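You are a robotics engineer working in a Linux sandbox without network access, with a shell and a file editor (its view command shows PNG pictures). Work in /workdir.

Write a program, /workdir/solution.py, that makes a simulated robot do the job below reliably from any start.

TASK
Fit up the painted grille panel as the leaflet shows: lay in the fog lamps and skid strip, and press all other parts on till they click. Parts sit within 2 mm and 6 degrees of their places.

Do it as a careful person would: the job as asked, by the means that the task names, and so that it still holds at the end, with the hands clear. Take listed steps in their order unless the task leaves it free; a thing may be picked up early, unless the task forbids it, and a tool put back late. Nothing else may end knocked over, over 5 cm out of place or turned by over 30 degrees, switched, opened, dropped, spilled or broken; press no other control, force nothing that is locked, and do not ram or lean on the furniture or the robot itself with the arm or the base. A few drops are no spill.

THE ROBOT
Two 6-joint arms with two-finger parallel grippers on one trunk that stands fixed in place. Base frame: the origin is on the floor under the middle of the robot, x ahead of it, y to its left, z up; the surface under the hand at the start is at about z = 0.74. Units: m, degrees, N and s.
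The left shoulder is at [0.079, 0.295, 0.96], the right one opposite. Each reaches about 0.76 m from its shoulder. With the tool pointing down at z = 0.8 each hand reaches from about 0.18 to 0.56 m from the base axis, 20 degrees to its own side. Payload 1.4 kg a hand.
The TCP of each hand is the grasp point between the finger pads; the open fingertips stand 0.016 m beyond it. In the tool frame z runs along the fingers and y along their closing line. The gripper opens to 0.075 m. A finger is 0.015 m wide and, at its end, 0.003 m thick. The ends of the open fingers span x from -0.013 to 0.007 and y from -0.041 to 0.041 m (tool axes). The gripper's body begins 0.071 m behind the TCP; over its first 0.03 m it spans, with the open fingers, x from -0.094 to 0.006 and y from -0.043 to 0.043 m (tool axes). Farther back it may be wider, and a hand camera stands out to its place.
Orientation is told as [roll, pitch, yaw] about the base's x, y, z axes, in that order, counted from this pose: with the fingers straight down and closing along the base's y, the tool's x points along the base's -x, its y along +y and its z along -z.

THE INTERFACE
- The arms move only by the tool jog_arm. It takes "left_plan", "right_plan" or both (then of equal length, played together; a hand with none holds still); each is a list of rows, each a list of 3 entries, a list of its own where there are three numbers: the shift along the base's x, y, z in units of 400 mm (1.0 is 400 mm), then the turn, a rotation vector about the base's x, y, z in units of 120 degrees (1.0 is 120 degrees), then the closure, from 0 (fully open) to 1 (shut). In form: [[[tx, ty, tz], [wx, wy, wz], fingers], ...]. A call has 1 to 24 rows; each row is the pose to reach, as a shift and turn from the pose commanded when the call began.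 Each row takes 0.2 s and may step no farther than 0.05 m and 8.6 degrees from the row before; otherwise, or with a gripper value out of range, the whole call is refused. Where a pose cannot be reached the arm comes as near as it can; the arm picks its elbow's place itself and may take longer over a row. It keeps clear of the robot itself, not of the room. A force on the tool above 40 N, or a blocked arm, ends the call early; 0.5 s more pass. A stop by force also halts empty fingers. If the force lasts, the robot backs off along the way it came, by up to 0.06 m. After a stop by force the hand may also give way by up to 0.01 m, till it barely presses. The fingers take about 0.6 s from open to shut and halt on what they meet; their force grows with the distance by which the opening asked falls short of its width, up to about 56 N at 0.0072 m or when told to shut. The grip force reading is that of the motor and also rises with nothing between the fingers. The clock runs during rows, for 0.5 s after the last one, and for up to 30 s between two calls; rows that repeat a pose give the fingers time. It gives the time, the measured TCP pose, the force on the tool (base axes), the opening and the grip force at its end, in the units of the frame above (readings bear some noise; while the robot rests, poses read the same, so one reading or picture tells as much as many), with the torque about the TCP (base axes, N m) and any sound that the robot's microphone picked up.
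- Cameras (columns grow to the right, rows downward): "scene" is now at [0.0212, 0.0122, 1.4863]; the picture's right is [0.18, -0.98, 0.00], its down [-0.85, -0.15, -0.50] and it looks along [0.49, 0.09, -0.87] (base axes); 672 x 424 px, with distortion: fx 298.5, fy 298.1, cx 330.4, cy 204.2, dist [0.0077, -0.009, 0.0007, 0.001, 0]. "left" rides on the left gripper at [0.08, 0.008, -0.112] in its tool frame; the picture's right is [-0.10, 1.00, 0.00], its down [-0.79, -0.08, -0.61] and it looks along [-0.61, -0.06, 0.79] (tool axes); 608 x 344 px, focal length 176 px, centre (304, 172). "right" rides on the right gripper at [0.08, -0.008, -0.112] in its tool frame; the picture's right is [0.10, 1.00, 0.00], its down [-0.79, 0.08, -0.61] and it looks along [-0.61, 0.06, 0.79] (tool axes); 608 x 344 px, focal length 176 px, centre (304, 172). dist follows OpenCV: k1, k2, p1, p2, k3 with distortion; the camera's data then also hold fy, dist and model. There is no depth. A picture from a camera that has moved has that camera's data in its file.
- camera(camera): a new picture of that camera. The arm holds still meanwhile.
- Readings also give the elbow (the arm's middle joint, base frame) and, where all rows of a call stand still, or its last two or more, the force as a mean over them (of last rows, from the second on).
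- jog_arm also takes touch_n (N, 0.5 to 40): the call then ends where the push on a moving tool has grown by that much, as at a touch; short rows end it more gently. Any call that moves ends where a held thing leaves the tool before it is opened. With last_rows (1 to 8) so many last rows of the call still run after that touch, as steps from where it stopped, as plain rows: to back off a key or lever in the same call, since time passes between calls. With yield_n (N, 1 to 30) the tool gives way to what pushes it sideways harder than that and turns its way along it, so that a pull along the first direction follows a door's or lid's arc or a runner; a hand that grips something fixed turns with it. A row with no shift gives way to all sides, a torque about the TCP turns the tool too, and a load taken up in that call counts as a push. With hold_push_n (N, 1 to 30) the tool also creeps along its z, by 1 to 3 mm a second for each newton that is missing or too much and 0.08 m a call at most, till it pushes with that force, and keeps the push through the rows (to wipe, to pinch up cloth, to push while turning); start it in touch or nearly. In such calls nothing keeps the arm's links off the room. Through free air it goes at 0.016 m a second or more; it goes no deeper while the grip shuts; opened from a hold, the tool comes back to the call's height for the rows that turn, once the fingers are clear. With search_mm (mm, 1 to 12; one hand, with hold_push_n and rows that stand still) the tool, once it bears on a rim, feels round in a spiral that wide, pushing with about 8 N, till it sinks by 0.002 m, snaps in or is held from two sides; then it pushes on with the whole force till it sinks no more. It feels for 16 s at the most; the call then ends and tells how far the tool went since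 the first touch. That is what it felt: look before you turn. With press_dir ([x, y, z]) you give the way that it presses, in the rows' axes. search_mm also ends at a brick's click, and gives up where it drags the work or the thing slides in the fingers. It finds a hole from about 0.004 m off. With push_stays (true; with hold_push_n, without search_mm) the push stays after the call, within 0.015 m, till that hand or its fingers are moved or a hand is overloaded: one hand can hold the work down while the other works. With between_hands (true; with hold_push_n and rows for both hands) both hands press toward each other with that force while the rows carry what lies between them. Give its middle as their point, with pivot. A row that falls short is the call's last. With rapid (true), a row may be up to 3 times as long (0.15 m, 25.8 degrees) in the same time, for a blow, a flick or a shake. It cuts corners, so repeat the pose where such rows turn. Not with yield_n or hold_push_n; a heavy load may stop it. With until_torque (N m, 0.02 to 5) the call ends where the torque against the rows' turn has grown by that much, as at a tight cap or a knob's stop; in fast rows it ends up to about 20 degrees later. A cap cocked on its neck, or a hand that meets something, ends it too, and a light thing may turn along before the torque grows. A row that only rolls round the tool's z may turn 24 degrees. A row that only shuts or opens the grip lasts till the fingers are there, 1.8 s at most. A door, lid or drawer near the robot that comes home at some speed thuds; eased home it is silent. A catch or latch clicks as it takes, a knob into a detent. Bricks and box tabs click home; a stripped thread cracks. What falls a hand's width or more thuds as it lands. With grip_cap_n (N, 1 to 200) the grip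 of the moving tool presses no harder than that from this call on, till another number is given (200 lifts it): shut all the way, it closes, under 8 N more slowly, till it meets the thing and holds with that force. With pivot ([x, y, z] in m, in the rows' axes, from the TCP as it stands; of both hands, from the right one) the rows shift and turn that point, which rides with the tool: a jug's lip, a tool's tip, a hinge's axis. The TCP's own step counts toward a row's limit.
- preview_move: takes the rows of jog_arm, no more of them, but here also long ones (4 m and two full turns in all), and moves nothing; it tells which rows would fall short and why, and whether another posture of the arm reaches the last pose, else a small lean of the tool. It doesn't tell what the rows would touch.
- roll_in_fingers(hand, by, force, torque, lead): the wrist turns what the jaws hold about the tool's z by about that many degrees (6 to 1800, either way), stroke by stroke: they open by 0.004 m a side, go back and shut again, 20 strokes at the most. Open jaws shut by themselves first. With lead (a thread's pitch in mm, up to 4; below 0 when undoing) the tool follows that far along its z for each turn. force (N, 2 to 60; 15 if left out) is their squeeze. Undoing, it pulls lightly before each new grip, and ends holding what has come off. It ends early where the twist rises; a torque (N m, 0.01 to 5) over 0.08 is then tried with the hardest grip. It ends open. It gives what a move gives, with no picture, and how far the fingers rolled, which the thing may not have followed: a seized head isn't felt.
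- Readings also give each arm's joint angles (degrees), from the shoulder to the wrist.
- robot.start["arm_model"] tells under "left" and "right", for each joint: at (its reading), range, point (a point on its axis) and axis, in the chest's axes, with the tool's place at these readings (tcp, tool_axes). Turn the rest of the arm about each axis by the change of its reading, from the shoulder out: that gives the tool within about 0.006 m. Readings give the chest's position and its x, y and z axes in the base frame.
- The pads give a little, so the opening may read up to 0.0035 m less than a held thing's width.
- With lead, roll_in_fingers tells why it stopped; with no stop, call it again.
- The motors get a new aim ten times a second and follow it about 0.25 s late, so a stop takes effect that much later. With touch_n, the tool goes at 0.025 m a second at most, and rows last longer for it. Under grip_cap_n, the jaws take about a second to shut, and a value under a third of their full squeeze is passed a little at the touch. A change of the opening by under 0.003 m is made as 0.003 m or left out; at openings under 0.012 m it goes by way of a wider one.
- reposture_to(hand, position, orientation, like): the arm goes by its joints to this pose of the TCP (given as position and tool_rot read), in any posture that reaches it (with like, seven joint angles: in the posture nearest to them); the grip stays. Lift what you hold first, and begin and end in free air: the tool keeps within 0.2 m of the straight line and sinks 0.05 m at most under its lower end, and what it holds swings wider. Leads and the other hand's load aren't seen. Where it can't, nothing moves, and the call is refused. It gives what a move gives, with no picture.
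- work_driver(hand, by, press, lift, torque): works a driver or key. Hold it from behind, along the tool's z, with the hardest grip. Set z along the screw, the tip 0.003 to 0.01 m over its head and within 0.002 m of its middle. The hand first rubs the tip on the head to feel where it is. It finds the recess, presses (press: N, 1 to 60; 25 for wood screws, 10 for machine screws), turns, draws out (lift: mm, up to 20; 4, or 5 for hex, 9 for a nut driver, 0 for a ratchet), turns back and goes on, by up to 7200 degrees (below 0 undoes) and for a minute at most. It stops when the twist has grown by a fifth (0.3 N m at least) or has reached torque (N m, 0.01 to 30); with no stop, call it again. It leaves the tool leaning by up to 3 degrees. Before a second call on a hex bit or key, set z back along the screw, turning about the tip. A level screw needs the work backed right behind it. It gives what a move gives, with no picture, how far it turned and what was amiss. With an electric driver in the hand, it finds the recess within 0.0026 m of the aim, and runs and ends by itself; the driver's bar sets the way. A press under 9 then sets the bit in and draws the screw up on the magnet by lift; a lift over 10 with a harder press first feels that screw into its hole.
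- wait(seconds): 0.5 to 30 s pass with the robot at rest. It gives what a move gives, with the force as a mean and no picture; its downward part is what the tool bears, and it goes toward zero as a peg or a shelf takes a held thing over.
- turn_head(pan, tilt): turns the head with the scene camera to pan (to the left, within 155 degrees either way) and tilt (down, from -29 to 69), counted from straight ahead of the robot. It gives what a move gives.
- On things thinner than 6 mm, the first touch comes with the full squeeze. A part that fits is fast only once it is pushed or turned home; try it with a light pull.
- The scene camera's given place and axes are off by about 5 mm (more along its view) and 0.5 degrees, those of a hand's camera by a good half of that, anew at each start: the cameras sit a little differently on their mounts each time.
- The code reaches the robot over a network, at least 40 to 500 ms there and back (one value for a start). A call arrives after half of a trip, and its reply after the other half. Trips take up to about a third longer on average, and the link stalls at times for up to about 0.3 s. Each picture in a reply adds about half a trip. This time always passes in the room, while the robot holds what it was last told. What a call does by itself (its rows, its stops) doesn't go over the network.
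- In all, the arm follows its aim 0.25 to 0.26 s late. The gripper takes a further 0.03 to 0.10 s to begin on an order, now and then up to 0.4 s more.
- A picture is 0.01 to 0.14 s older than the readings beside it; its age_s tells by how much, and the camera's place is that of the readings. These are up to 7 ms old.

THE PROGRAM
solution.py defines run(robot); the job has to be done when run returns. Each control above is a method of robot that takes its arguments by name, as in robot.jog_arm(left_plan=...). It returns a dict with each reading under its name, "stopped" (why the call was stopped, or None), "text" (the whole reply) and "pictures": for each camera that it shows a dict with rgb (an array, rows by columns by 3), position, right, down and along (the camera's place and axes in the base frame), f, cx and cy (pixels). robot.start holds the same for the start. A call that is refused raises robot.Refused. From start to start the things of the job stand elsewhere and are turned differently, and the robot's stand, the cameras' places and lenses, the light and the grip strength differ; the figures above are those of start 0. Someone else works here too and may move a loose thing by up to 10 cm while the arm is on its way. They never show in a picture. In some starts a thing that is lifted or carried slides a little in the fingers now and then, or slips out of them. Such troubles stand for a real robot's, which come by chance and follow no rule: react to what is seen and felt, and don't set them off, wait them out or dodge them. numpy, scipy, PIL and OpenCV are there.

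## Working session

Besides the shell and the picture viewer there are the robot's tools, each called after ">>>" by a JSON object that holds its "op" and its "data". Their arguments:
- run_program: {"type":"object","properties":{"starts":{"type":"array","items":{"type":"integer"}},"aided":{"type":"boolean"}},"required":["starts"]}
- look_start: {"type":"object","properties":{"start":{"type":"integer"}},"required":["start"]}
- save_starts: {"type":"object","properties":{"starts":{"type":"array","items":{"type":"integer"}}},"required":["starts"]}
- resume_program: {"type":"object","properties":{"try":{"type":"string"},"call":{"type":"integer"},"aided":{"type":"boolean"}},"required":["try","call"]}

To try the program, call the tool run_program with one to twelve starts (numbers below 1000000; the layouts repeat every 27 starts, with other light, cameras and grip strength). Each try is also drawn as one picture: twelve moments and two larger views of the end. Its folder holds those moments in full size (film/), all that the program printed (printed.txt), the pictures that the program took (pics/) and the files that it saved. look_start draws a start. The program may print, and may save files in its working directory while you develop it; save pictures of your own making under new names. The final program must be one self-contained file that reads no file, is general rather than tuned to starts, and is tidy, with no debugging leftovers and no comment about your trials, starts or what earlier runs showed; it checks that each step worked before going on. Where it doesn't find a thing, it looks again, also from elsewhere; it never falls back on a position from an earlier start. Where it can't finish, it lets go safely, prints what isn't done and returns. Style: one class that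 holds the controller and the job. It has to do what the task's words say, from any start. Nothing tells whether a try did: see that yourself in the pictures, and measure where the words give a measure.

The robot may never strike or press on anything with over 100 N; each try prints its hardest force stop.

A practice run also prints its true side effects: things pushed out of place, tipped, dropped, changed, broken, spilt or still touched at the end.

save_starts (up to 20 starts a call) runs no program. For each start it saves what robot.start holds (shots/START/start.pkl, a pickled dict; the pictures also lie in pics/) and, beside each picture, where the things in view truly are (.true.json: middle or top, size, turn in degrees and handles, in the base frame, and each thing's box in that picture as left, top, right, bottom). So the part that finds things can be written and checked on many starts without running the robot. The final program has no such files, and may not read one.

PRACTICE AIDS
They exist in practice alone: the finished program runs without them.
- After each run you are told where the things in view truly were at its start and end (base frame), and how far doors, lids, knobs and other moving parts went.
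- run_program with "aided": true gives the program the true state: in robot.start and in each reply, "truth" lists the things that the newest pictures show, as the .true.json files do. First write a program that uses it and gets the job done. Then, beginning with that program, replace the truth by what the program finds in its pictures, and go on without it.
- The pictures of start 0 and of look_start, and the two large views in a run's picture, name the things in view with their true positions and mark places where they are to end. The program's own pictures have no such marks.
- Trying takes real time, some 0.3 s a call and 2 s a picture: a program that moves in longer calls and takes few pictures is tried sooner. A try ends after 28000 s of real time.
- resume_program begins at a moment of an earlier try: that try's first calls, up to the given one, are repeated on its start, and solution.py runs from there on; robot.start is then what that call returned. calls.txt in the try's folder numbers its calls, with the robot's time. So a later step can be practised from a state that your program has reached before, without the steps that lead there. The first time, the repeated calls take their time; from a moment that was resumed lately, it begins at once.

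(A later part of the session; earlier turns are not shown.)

>>> {"op": "run_program", "data": {"starts": [8,13], "aided": true}}

```text
start 8: the program ran to its end; ended at 648 s after 329 calls; force stops 0; side effects: none; picture: runs/009_start8/film.png
truly, at the start (base frame, m): fog lamp middle [0.621, 0.369, 0.758], turned -78.0 degrees; fog lamp middle [0.254, 0.357, 0.758], turned -122.0 degrees; skid strip middle [0.456, -0.488, 0.746], turned 7.0 degrees; longest chrome slat middle [0.229, 0.141, 0.747], turned -91.0 degrees; long chrome slat middle [0.332, -0.073, 0.747], turned 95.0 degrees; short chrome slat middle [0.23, -0.089, 0.747], turned -89.0 degrees; shortest chrome slat middle [0.42, 0.351, 0.747], turned 32.0 degrees; lamp ring middle [0.542, 0.554, 0.749], turned 129.0 degrees; lamp ring middle [0.432, 0.492, 0.749], turned -26.0 degrees; running lamp middle [0.548, 0.348, 0.749], turned 85.0 degrees; running lamp middle [0.327, 0.14, 0.749], turned -67.0 degrees; parking sensor middle [0.592, -0.201, 0.75], turned 95.0 degrees; parking sensor middle [0.675, -0.314, 0.75], turned -44.0 degrees; radar cover middle [0.448, -0.41, 0.748], turned -106.0 degrees; front camera middle [0.274, -0.101, 0.751], turned 131.0 degrees; towing eye cover middle [0.249, -0.38, 0.748], turned -111.0 degrees
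truly, at the end (base frame, m): fog lamp middle [0.621, 0.369, 0.758], turned -78.0 degrees; fog lamp middle [0.254, 0.357, 0.758], turned -122.0 degrees; skid strip middle [0.38, 0.047, 0.777], turned 92.0 degrees; longest chrome slat middle [0.223, 0.141, 0.747], turned -89.0 degrees; long chrome slat middle [0.495, 0.097, 0.777], turned 92.0 degrees; short chrome slat middle [0.23, -0.089, 0.747], turned -89.0 degrees; shortest chrome slat middle [0.42, 0.351, 0.747], turned 32.0 degrees; lamp ring middle [0.542, 0.554, 0.749], turned 129.0 degrees; lamp ring middle [0.462, 0.236, 0.783], turned 1.0 degrees; running lamp middle [0.528, 0.241, 0.777], turned 92.0 degrees; running lamp middle [0.327, 0.14, 0.749], turned -67.0 degrees; parking sensor middle [0.437, -0.074, 0.772], turned 180.0 degrees; parking sensor middle [0.675, -0.314, 0.75], turned -44.0 degrees; radar cover middle [0.416, 0.109, 0.776], turned 92.0 degrees; front camera middle [0.274, -0.101, 0.751], turned 131.0 degrees; towing eye cover middle [0.249, -0.38, 0.748], turned -111.0 degrees

start 13: the program ran to its end; ended at 624 s after 341 calls; force stops 0; side effects: none; picture: runs/009_start13/film.png
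truly, at the start (base frame, m): fog lamp middle [0.481, 0.292, 0.758], turned -177.0 degrees; fog lamp middle [0.67, 0.464, 0.758], turned 7.0 degrees; skid strip middle [0.421, -0.425, 0.746], turned 178.0 degrees; longest chrome slat middle [0.266, 0.289, 0.747], turned 93.0 degrees; long chrome slat middle [0.313, -0.129, 0.747], turned -98.0 degrees; short chrome slat middle [0.269, 0.044, 0.747], turned -100.0 degrees; shortest chrome slat middle [0.343, 0.092, 0.747], turned -70.0 degrees; lamp ring middle [0.643, 0.21, 0.749], turned 6.0 degrees; lamp ring middle [0.479, 0.469, 0.749], turned -46.0 degrees; running lamp middle [0.387, 0.268, 0.749], turned 16.0 degrees; running lamp middle [0.578, 0.315, 0.749], turned 79.0 degrees; parking sensor middle [0.365, -0.238, 0.75], turned -92.0 degrees; parking sensor middle [0.554, -0.512, 0.75], turned 80.0 degrees; radar cover middle [0.61, -0.277, 0.748], turned -154.0 degrees; front camera middle [0.494, -0.291, 0.751], turned -12.0 degrees; towing eye cover middle [0.625, -0.407, 0.748], turned -89.0 degrees
truly, at the end (base frame, m): fog lamp middle [0.481, 0.292, 0.758], turned -177.0 degrees; fog lamp middle [0.67, 0.464, 0.758], turned 7.0 degrees; skid strip middle [0.395, 0.007, 0.779], turned -93.0 degrees; longest chrome slat middle [0.554, -0.003, 0.779], turned 87.0 degrees; long chrome slat middle [0.317, -0.116, 0.747], turned -97.0 degrees; short chrome slat middle [0.269, 0.044, 0.747], turned -100.0 degrees; shortest chrome slat middle [0.343, 0.092, 0.747], turned -70.0 degrees; lamp ring middle [0.643, 0.21, 0.749], turned 6.0 degrees; lamp ring middle [0.39, 0.271, 0.768], turned 17.0 degrees; running lamp middle [0.387, 0.267, 0.749], turned 16.0 degrees; running lamp middle [0.578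, 0.315, 0.749], turned 79.0 degrees; parking sensor middle [0.441, -0.125, 0.78], turned -60.0 degrees; parking sensor middle [0.554, -0.512, 0.75], turned 80.0 degrees; radar cover middle [0.435, 0.064, 0.779], turned -94.0 degrees; front camera middle [0.494, -0.291, 0.751], turned -12.0 degrees; towing eye cover middle [0.43, -0.058, 0.775], turned -106.0 degrees
```

```bash
cd /workdir/runs; grep -h DITHER 009_start*/log.txt; head -16 009_start8/log.txt | cut -c1-150; sed -n '/PART longest/,/PART running/p' 009_start8/log.txt | cut -c1-260
```

```text
  46   86.2 DITHER none [1.8, 1.87, 4.14, 0.4, 0.47, 0.25, 2.2, 2.56, 4.22, 0.42, 0.46, 0.34]
  58  107.2 DITHER a [0.7, 0.5, 0.51, 0.06, 0.12, 0.08, 0.79, 0.48, 0.5, 0.06, 0.1, 0.05]
  70  129.2 DITHER b [0.56, 0.35, 0.82, 0.07, 0.05, 0.07, 0.53, 0.57, 0.78, 0.1, 0.05, 0.07]
  82  156.2 DITHER c [0.5, 0.69, 0.88, 0.04, 0.15, 0.1, 0.75, 0.68, 0.9, 0.06, 0.18, 0.14]
  94  174.9 DITHER d [0.76, 0.35, 0.86, 0.11, 0.11, 0.09, 1.0, 0.49, 0.87, 0.1, 0.13, 0.14]
  46   93.6 DITHER none [2.88, 2.27, 4.55, 0.45, 0.49, 0.2, 3.3, 2.95, 4.56, 0.49, 0.49, 0.34]
  58  116.9 DITHER a [0.95, 0.5, 0.6, 0.09, 0.06, 0.12, 0.97, 0.39, 0.65, 0.1, 0.09, 0.12]
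  70  141.4 DITHER b [0.99, 0.89, 1.44, 0.15, 0.16, 0.09, 0.88, 0.97, 1.5, 0.17, 0.18, 0.12]
  82  170.9 DITHER c [0.99, 0.72, 1.13, 0.1, 0.11, 0.12, 1.18, 0.48, 1.07, 0.08, 0.13, 0.16]
  94  191.7 DITHER d [0.67, 0.63, 0.57, 0.08, 0.11, 0.09, 0.9, 0.95, 0.55, 0.1, 0.11, 0.16]
   0    0.0       #0 fit panel share 0.88 len 214 surprise 0.9
   1    5.4     jog_arm {} F [-0.8, -2.3, -2.0] w 0.075  left joints allow a turn about the tool's z of: [120.0, -120.0]
   2    7.9     jog_arm {} F [-0.1, -1.6, -2.0] w 0.075  left joints allow a turn about the tool's z of: [110.0, -130.0]
   3   13.1     jog_arm {} F [1.6, -0.8, 0.5] w 0.075  right joints allow a turn about the tool's z of: [120.0, -130.0]
   4   15.8     jog_arm {} F [0.4, -0.9, 0.5] w 0.075  right joints allow a turn about the tool's z of: [130.0, -120.0]
   5   17.2     turn_head {'pan': 0, 'tilt': 60} F [0.7, -0.5, 0.1] w 0.075  
   7   22.4     jog_arm {} F [-0.8, -0.4, -0.2] w 0.075  left joints allow a turn about the tool's z of: [100.0, -140.0]
   8   23.7     jog_arm {} F [-1.0, -0.9, 0.9] w 0.075  left joints allow a turn about the tool's z of: [100.0, -140.0]
   9   23.7       #2 fit f1 share 0.88 len 83 surprise 1.7
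  10   25.9     jog_arm {} F [-1.6, -0.1, -0.1] w 0.0251  left joints allow a turn about the tool's z of: [100.0, -140.0]
  11   25.9       #3 fit f1 share 0.99 len 86 surprise 0.8
  12   30.6     jog_arm {} F [0.8, 0.5, 0.1] w 0.0747  left joints allow a turn about the tool's z of: [120.0, -120.0]
  13   30.6       #4 fit panel share 1.00 len 461 surprise 1.7
  14   35.2     jog_arm {} F [0.3, -0.5, 0.3] w 0.0747  left joints allow a turn about the tool's z of: [190.0, -50.0]
  15   35.2       #5 fit panel share 1.00 len 380 surprise 1.5
  16   38.9     jog_arm {} F [2.1, -1.3, -0.2] w 0.0747  left joints allow a turn about the tool's z of: [150.0, -90.0]
  94  191.7 PART longest chrome slat left 8 [  0 -24 -91] [  0 -24 -88]
  95  197.8     jog_arm {} F [3.1, -1.3, 0.4] w 0.075  right joints allow a turn about the tool's z of: [140.0, -100.0]
  96  200.9     jog_arm {} F [0.7, -1.1, -0.2] w 0.075  right joints allow a turn about the tool's z of: [130.0, -120.0]
  97  206.3     jog_arm {} F [0.1, 1.5, -0.3] w 0.0418  left joints allow a turn about the tool's z of: [60.0, -180.0]
  98  208.9     jog_arm {} F [-1.1, 0.2, 1.0] w 0.0418  left joints allow a turn about the tool's z of: [30.0, -190.0]
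  99  208.9       #44 fit panel share 0.99 len 307 surprise 1.8
  99  208.9       #44 fit longest chrome slat share 0.74 len 76 surprise 1.8
 100  212.3     jog_arm {} F [-0.1, 0.6, -0.9] w 0.0276  left joints allow a turn about the tool's z of: [10.0, -40.0]
 101  212.3       #45 fit panel share 0.98 len 298 surprise 1.4
 101  212.3       #45 fit longest chrome slat share 0.66 len 65 surprise 2.6
 102  215.8     jog_arm {} F [-1.7, -0.6, 0.7] w 0.0276  left joints allow a turn about the tool's z of: [10.0, -40.0]
 103  218.7     jog_arm {'hold_push_n': 2} F [0.5, -0.1, 1.5] w 0.0276  left joints allow a turn about the tool's z of: [10.0, -40.0]
 104  218.7       #46 fit panel share 0.94 len 239 surprise 4.7
 104  218.7       #46 fit longest chrome slat share 0.36 len 34 surprise 6.4
 105  222.0     jog_arm {} F [-0.8, -0.5, -0.1] w 0.0276  left joints allow a turn about the tool's z of: [10.0, -40.0]
 106  224.7     jog_arm {} F [-0.8, -0.5, -1.2] w 0.0276  left joints allow a turn about the tool's z of: [10.0, -40.0]
 107  226.2     jog_arm {} F [0.4, -0.1, 0.3] w 0.0  left joints allow a turn about the tool's z of: [20.0, -40.0]
 107  226.2 FAIL the fingers missed the longest chrome slat
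 108  227.8     jog_arm {} F [-0.5, -0.3, 1.0] w 0.0698  left joints allow a turn about the tool's z of: [0.0, -40.0]
 109  229.1     jog_arm {} F [-0.4, -0.7, -1.0] w 0.0698  left joints allow a turn about the tool's z of: [20.0, -180.0]
 109  229.1 PART long chrome slat left 3 [  0 -16 -85] [  0 -16 -88]
 110  233.4     jog_arm {} F [-0.8, 1.4, -0.3] w 0.0418  left joints allow a turn about the tool's z of: [80.0, -160.0]
 111  233.4       #47 fit panel share 1.00 len 274 surprise 1.5
 111  233.4       #47 fit long chrome slat share 0.58 len 60 surprise 2.0
 112  236.8     jog_arm {} F [-0.1, 0.0, 0.1] w 0.0276  left joints allow a turn about the tool's z of: [80.0, -160.0]
 113  236.8       #48 fit panel share 0.99 len 263 surprise 2.3
 113  236.8       #48 fit long chrome slat share 0.57 len 61 surprise 2.7
 114  240.2     jog_arm {} F [1.5, -0.6, -0.8] w 0.0276  left joints allow a turn about the tool's z of: [80.0, -160.0]
 115  242.9     jog_arm {'hold_push_n': 2} F [-1.3, 1.7, 3.1] w 0.0276  left joints allow a turn about the tool's z of: [80.0, -160.0]
 116  242.9       #49 fit panel share 0.98 len 248 surprise 5.0
 116  242.9       #49 fit long chrome slat share 0.45 len 45 surprise 3.0
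 117  246.2     jog_arm {} F [-0.1, -0.6, 0.0] w 0.0276  left joints allow a turn about the tool's z of: [80.0, -160.0]
 118  248.9     jog_arm {} F [-1.0, 1.0, 0.3] w 0.0276  left joints allow a turn about the tool's z of: [80.0, -160.0]
 119  251.6     jog_arm {} F [1.3, 0.3, 0.4] w 0.0276  left joints allow a turn about the tool's z of: [80.0, -160.0]
 120  253.0     jog_arm {} F [-0.6, 1.0, 0.3] w 0.0109  left joints allow a turn about the tool's z of: [80.0, -160.0]
 121  253.0       #50 fit panel share 0.98 len 267 surprise 2.0
 121  253.0       #50 fit long chrome slat share 0.53 len 28 surprise 2.6
 121  253.0 picked gap 0.0109 slip [-41.4   0.9  12.6  -0.1  -0.5  -0.4] est-true [  3.9 -49.7  -0.6] yaw 95.0 tilt 0 z [0.74, 0.754]
 122  254.8     jog_arm {} F [0.3, 0.6, -1.3] w 0.0109  left joints allow a turn about the tool's z of: [80.0, -160.0]
 123  254.8       #51 fit panel share 0.99 len 276 surprise 0.8
 123  254.8       #51 fit long chrome slat share 0.63 len 33 surprise 1.1
 123  254.8 lifted [-41.3   0.7  12.6  -0.   -0.4  -0.1] est-true [  3.8 -49.5  -0.9] yaw 95.0 tilt 1 z [0.764, 0.78]
 124  258.7     jog_arm {} F [-3.6, 0.7, 0.1] w 0.0109  left joints allow a turn about the tool's z of: [50.0, -190.0]
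 125  258.7       #52 fit panel share 0.98 len 342 surprise 2.2
 125  258.7       #52 fit long chrome slat share 0.62 len 32 surprise 3.0
 125  258.7 hover [ 2.2  2.4 27.1  0.4 -0.6  0.1] est-true [  1.2 -51.1  -1.9] yaw 92.0 tilt 0 z [0.797, 0.811]
 126  262.1     jog_arm {} F [-0.3, 0.3, -1.0] w 0.0109  left joints allow a turn about the tool's z of: [50.0, -190.0]
 127  262.1       #53 fit panel share 0.97 len 324 surprise 1.3
 127  262.1       #53 fit long chrome slat share 0.65 len 34 surprise 2.4
 127  262.1 hover [-0.2 -0.4 12.   0.  -0.6  0.4] est-true [  2.4 -50.7  -2. ] yaw 92.0 tilt 1 z [0.781, 0.797]
 128  265.4     jog_arm {} F [1.2, -1.3, 0.2] w 0.0109  left joints allow a turn about the tool's z of: [40.0, -190.0]
 129  265.4       #54 fit panel share 0.98 len 326 surprise 3.3
 129  265.4       #54 fit long chrome slat share 0.57 len 30 surprise 2.5
 129  265.4 hover [ 1.  -0.4 10.5 -0.1 -0.4 -0.3] est-true [  1.4 -50.9  -2.5] yaw 91.0 tilt 1 z [0.778, 0.797]
 130  268.8     jog_arm {} F [-1.3, 0.1, -0.4] w 0.0109  left joints allow a turn about the tool's z of: [50.0, -190.0]
 131  268.8       #55 fit panel share 0.98 len 324 surprise 2.7
 131  268.8       #55 fit long chrome slat share 0.62 len 32 surprise 2.6
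 131  268.8 hover [-0.8  1.2  7.6 -0.   0.4  0.3] est-true [  2.  -51.2  -3.4] yaw 92.0 tilt 2 z [0.776, 0.796]
 132  271.7     jog_arm {'hold_push_n': 3} F [0.9, -0.6, 3.7] w 0.0109  left joints allow a turn about the tool's z of: [50.0, -190.0]
 133  271.7       #56 fit panel share 0.98 len 326 surprise 0.9
 133  271.7       #56 fit long chrome slat share 0.66 len 35 surprise 2.5
 133  271.7 push3 [ 0.   2.9  6.6  0.5 -0.   0.3] est-true [  1.6 -50.9  -3.4] yaw 92.0 tilt 2 z [0.775, 0.795]
 134  289.9     jog_arm {'hold_push_n': 10, 'search_mm': 3} F [0.6, -1.8, 9.9] w 0.0109  left joints allow a turn about the tool's z of: [50.0, -190.0] | the left tool went since the first touch: [0.0005, -0.0002, 0.0002]
 135  289.9       #57 fit panel share 0.98 len 326 surprise 1.2
 135  289.9       #57 fit long chrome slat share 0.55 len 29 surprise 2.7
 135  289.9 search [ 0.9  5.   8.3  4.3 -1.5  0. ] est-true [  2.3 -51.5  -1.7] yaw 92.0 tilt 4 z [0.775, 0.795]
 136  293.1     jog_arm {'hold_push_n': 10} F [0.6, -0.1, 10.3] w 0.0109  left joints allow a turn about the tool's z of: [50.0, -190.0]
 137  293.1       #58 fit panel share 0.98 len 329 surprise 1.0
 137  293.1       #58 fit long chrome slat share 0.48 len 25 surprise 3.5
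 137  293.1 push10 [ 0.9  5.7  8.4  4.5 -1.6  0.4] est-true [  1.3 -51.5  -1.7] yaw 92.0 tilt 4 z [0.775, 0.796]
 138  296.2     jog_arm {'hold_push_n': 18} F [-1.5, 0.9, 16.9] w 0.0109  left joints allow a turn about the tool's z of: [50.0, -190.0]
 139  296.2       #59 fit panel share 0.98 len 325 surprise 1.2
 139  296.2       #59 fit long chrome slat share 0.64 len 34 surprise 2.8
 139  296.2 push18 [ 1.8  6.6  6.7  4.8 -2.2  0.7] est-true [  2.8 -52.4  -0.3] yaw 92.0 tilt 6 z [0.765, 0.8]
 140  299.4     jog_arm {'hold_push_n': 28} F [-5.7, 2.8, 24.3] w 0.0109  left joints allow a turn about the tool's z of: [50.0, -190.0]
 141  299.4       #60 fit panel share 0.98 len 325 surprise 1.3
 141  299.4       #60 fit long chrome slat share 0.65 len 36 surprise 3.8
 141  299.4 push28 [0.9 6.4 1.1 4.6 1.2 0.3] est-true [  2.7 -51.9  -5.9] yaw 92.0 tilt 6 z [0.765, 0.8]
 142  302.6     jog_arm {'hold_push_n': 2} F [-0.3, 0.6, 9.3] w 0.0109  left joints allow a turn about the tool's z of: [50.0, -190.0]
 143  303.9     jog_arm {} F [1.9, 0.0, 6.4] w 0.0198  left joints allow a turn about the tool's z of: [50.0, -190.0]
 144  304.9     jog_arm {} F [-0.4, 0.4, -0.6] w 0.0198  left joints allow a turn about the tool's z of: [50.0, -190.0]
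 145  304.9       #61 fit panel share 0.96 len 308 surprise 2.3
 145  304.9       #61 fit long chrome slat share 0.29 len 10 surprise 3.7
 145  304.9 released [0.9 6.4 1.1 4.6 1.2 0.3] est-true [ 22.7 -51.9  -0.9] yaw 92.0 tilt 88 z [0.765, 0.789]
 145  304.9 PART fog lamp left 0 [  0   0 -92] [0 0 2]
 146  310.1     jog_arm {} F [0.6, -0.6, 0.6] w 0.075  left joints allow a turn about the tool's z of: [10.0, -240.0]
 147  310.1       #62 fit panel share 0.94 len 112 surprise 2.4
 147  310.1       #62 fit fog lamp share 0.27 len 13 surprise 4.7
 147  310.1 FAIL the fog lamp isn't where it was
 148  312.1     jog_arm {} F [-0.6, -0.2, -0.6] w 0.0701  left joints allow a turn about the tool's z of: [10.0, -240.0]
 149  313.4     jog_arm {} F [0.3, -0.1, -1.7] w 0.0701  left joints allow a turn about the tool's z of: [10.0, -240.0]
 149  313.4 PART lamp ring left 0 [  0   0 -26] [0 0 2]
 150  317.6     jog_arm {} F [1.4, 0.3, 0.3] w 0.075  left joints allow a turn about the tool's z of: [60.0, -170.0]
 151  317.6       #63 fit panel share 0.93 len 232 surprise 1.3
 151  317.6       #63 fit lamp ring share 0.68 len 68 surprise 4.3
 152  321.1     jog_arm {} F [-2.7, -0.9, -0.4] w 0.075  left joints allow a turn about the tool's z of: [60.0, -170.0]
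 153  321.1       #64 fit panel share 0.89 len 227 surprise 2.5
 153  321.1       #64 fit lamp ring share 0.58 len 67 surprise 3.5
 154  324.5     jog_arm {} F [-0.2, 1.2, 0.0] w 0.075  left joints allow a turn about the tool's z of: [60.0, -170.0]
 155  327.5     jog_arm {'hold_push_n': 2} F [0.7, -0.6, 1.8] w 0.075  left joints allow a turn about the tool's z of: [60.0, -170.0]
 156  327.5       #65 fit panel share 0.73 len 168 surprise 3.0
 156  327.5       #65 fit lamp ring share 0.58 len 72 surprise 3.0
 157  330.8     jog_arm {} F [1.6, 0.3, 1.2] w 0.075  left joints allow a turn about the tool's z of: [60.0, -170.0]
 158  333.5     jog_arm {} F [1.1, 0.1, -0.1] w 0.075  left joints allow a turn about the tool's z of: [60.0, -170.0]
 159  336.2     jog_arm {} F [-0.3, 0.1, 0.3] w 0.075  left joints allow a turn about the tool's z of: [60.0, -170.0]
 160  338.2     jog_arm {} F [0.1, -0.2, 0.2] w 0.0561  left joints allow a turn about the tool's z of: [60.0, -170.0]
 161  338.2       #66 fit panel share 0.83 len 199 surprise 3.0
 161  338.2       #66 fit lamp ring share 0.76 len 78 surprise 4.6
 161  338.2 picked gap 0.0561 slip [-1.5  0.2  2.4  1.   2.7 -0.2] est-true [ 0.  -4.1 -2.5] yaw -26.0 tilt 0 z [0.741, 0.758]
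 162  339.9     jog_arm {} F [3.9, 0.8, -0.5] w 0.0561  left joints allow a turn about the tool's z of: [60.0, -170.0]
 163  339.9       #67 fit panel share 0.88 len 228 surprise 1.7
 163  339.9       #67 fit lamp ring share 0.81 len 83 surprise 2.7
 163  339.9 lifted [-1.8  0.1  3.1  0.4  2.3 -0.5] est-true [-0.3 -5.4 -4.3] yaw -26.0 tilt 0 z [0.766, 0.784]
 164  344.3     jog_arm {} F [2.0, 0.3, -0.7] w 0.0561  left joints allow a turn about the tool's z of: [130.0, -110.0]
 165  344.3       #68 fit panel share 0.98 len 465 surprise 1.4
 165  344.3       #68 fit lamp ring share 0.65 len 44 surprise 2.7
 165  344.3 hover [ 0.3  1.2 30.  -0.  -0.5  0. ] est-true [ 0.5 -6.4 -5.3] yaw 1.0 tilt 2 z [0.804, 0.824]
 166  347.6     jog_arm {} F [1.1, 0.2, 0.0] w 0.0561  left joints allow a turn about the tool's z of: [130.0, -110.0]
 167  347.6       #69 fit panel share 0.99 len 466 surprise 2.1
 167  347.6       #69 fit lamp ring share 0.68 len 41 surprise 3.9
 167  347.6 hover [ 0.3 -1.1 19.   0.1 -1.9  0.3] est-true [ 0.4 -5.8 -5.2] yaw 1.0 tilt 2 z [0.793, 0.813]
 168  350.9     jog_arm {} F [4.9, -0.5, 1.7] w 0.0561  left joints allow a turn about the tool's z of: [130.0, -110.0]
 169  350.9       #70 fit panel share 0.99 len 474 surprise 2.5
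 169  350.9       #70 fit lamp ring share 0.65 len 43 surprise 3.5
 169  350.9 hover [ 0.5 -0.2 18.1  0.5 -0.9 -0. ] est-true [ 0.6 -6.9 -5.2] yaw 1.0 tilt 1 z [0.793, 0.811]
 170  354.3     jog_arm {} F [-1.9, 0.2, -1.6] w 0.0561  left joints allow a turn about the tool's z of: [130.0, -110.0]
 171  354.3       #71 fit panel share 0.99 len 480 surprise 1.1
 171  354.3       #71 fit lamp ring share 0.71 len 48 surprise 3.4
 171  354.3 hover [ 0.2  0.1 18.1  0.  -1.1  0.1] est-true [ 0.3 -6.6 -6.2] yaw 1.0 tilt 1 z [0.793, 0.812]
 172  357.6     jog_arm {'hold_push_n': 3} F [-0.1, -0.1, 2.3] w 0.0561  left joints allow a turn about the tool's z of: [130.0, -110.0]
 173  357.6       #72 fit panel share 0.99 len 412 surprise 0.7
 173  357.6       #72 fit lamp ring share 0.74 len 27 surprise 2.2
 173  357.6 push3 [ 1.3 -0.2 -0.9  0.1 -0.5  0.2] est-true [ 0.5 -6.9 -6.1] yaw 1.0 tilt 0 z [0.775, 0.793]
 174  360.9     jog_arm {'hold_push_n': 10} F [1.4, 0.3, 9.4] w 0.0561  left joints allow a turn about the tool's z of: [130.0, -110.0]
 175  360.9       #73 fit panel share 0.99 len 412 surprise 0.7
 175  360.9       #73 fit lamp ring share 0.70 len 28 surprise 1.2
 175  360.9 push10 [ 1.5 -0.3 -1.3  0.2 -0.4  0.2] est-true [ 0.8 -5.9 -6.6] yaw 1.0 tilt 0 z [0.775, 0.793]
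 176  364.1     jog_arm {'hold_push_n': 18} F [-0.3, -0.7, 15.3] w 0.0561  left joints allow a turn about the tool's z of: [130.0, -110.0]
 177  364.1       #74 fit panel share 0.99 len 410 surprise 0.7
 177  364.1       #74 fit lamp ring share 0.69 len 28 surprise 0.8
 177  364.1 push18 [ 1.6 -0.3 -1.7  0.5 -0.5  0.4] est-true [ 0.8 -6.  -7. ] yaw 1.0 tilt 0 z [0.775, 0.793]
 178  367.4     jog_arm {'hold_push_n': 28} F [-3.7, 1.1, 24.4] w 0.0561  left joints allow a turn about the tool's z of: [130.0, -110.0] | heard: snap
 179  367.4       #75 fit panel share 0.99 len 411 surprise 0.9
 179  367.4       #75 fit lamp ring share 0.74 len 26 surprise 0.8
 179  367.4 push28 [ 1.3 -0.2 -2.7  0.8 -0.6  0.4] est-true [ 0.5 -5.9 -7. ] yaw 1.0 tilt 0 z [0.774, 0.792]
 180  370.5     jog_arm {'hold_push_n': 2} F [1.3, 0.4, 10.3] w 0.0561  left joints allow a turn about the tool's z of: [130.0, -110.0]
 181  373.3     jog_arm {} F [-0.5, 1.2, 0.4] w 0.0651  left joints allow a turn about the tool's z of: [130.0, -110.0]
 182  374.3     jog_arm {} F [-2.4, 1.1, -1.4] w 0.0651  left joints allow a turn about the tool's z of: [130.0, -110.0]
 183  374.3       #76 fit panel share 0.99 len 442 surprise 2.2
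 183  374.3       #76 fit lamp ring share 0.78 len 37 surprise 0.7
 183  374.3 released [ 0.8 -0.2 -2.5 -0.2  0.2  0.4] est-true [ 0.1 -5.8 -6.7] yaw 1.0 tilt 0 z [0.774, 0.792]
 183  374.3 PART running lamp left 0 [  0   0 -95] [  0   0 -88]
```

```bash
cd /workdir && ls -la . src dev && wc -l src/*
```

```text
.:
total 100
drwxr-xr-x 10 agent agent  4096 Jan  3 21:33 .
drwxr-xr-x 22 root  root   4096 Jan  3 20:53 ..
drwxr-xr-x  2 agent agent  4096 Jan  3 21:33 __pycache__
drwxr-xr-x  2 agent agent  4096 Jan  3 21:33 dev
drwxr-xr-x  2 agent agent  4096 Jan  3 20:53 pics
drwxr-xr-x 13 agent agent  4096 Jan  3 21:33 runs
drwxr-xr-x 29 agent agent  4096 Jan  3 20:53 shots
-rw-r--r--  1 agent agent 51373 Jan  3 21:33 solution.py
drwxr-xr-x  2 agent agent  4096 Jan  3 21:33 src
drwxr-xr-x  3 agent agent  4096 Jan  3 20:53 start0
drwxr-xr-x  2 agent agent  4096 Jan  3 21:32 v

dev:
total 4752
drwxr-xr-x  2 agent agent    4096 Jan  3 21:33 .
drwxr-xr-x 10 agent agent    4096 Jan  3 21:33 ..
-rw-r--r--  1 agent agent 3434583 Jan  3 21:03 V.pkl
-rw-r--r--  1 agent agent    2318 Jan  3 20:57 base0.py
-rwxr-xr-x  1 agent agent     262 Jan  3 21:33 build.sh
-rw-r--r--  1 agent agent    2352 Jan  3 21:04 cal.pkl
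-rw-r--r--  1 agent agent  175379 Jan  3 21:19 cal0.pkl
-rw-r--r--  1 agent agent  162059 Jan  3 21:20 cal1.pkl
-rw-r--r--  1 agent agent  172979 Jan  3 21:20 cal7.pkl
-rw-r--r--  1 agent agent    1356 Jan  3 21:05 calcam.py
-rw-r--r--  1 agent agent    2671 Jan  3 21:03 calib.py
-rw-r--r--  1 agent agent    3422 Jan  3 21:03 calib2.py
-rw-r--r--  1 agent agent    4070 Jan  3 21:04 calib3.py
-rw-r--r--  1 agent agent    3471 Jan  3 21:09 core.py
-rw-r--r--  1 agent agent    1355 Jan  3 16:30 e1.py
-rw-r--r--  1 agent agent    2255 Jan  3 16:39 e2.py
-rw-r--r--  1 agent agent    3007 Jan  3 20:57 e3.py
-rw-r--r--  1 agent agent    3430 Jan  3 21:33 e4.py
-rw-r--r--  1 agent agent    1874 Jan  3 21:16 fitfing.py
-rw-r--r--  1 agent agent    1291 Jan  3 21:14 fitshape.py
-rw-r--r--  1 agent agent    2517 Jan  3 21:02 fitviews.py
-rw-r--r--  1 agent agent    3080 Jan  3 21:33 hooks.py
-rw-r--r--  1 agent agent    2217 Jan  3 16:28 kin.py
-rw-r--r--  1 agent agent    1134 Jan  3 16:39 kinlib.py
-rw-r--r--  1 agent agent    2386 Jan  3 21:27 lib.py
-rw-r--r--  1 agent agent  800926 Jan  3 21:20 meas.pkl
-rw-r--r--  1 agent agent     588 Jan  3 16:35 mont.py
-rw-r--r--  1 agent agent    2612 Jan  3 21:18 oldcal.py
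-rw-r--r--  1 agent agent    4237 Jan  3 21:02 panel0.py
-rw-r--r--  1 agent agent    3130 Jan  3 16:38 panels.pkl
-rw-r--r--  1 agent agent    1918 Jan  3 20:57 vis0.py

src:
total 60
drwxr-xr-x  2 agent agent  4096 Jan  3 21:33 .
drwxr-xr-x 10 agent agent  4096 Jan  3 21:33 ..
-rw-r--r--  1 agent agent  7092 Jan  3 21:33 a_core.py
-rw-r--r--  1 agent agent  7780 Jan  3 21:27 b_shapes.py
-rw-r--r--  1 agent agent  9593 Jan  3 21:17 c_vision.py
-rw-r--r--  1 agent agent  7833 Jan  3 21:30 d_plan.py
-rw-r--r--  1 agent agent 12565 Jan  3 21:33 f_job.py
  164 src/a_core.py
  129 src/b_shapes.py
  179 src/c_vision.py
  145 src/d_plan.py
  235 src/f_job.py
  852 total
```

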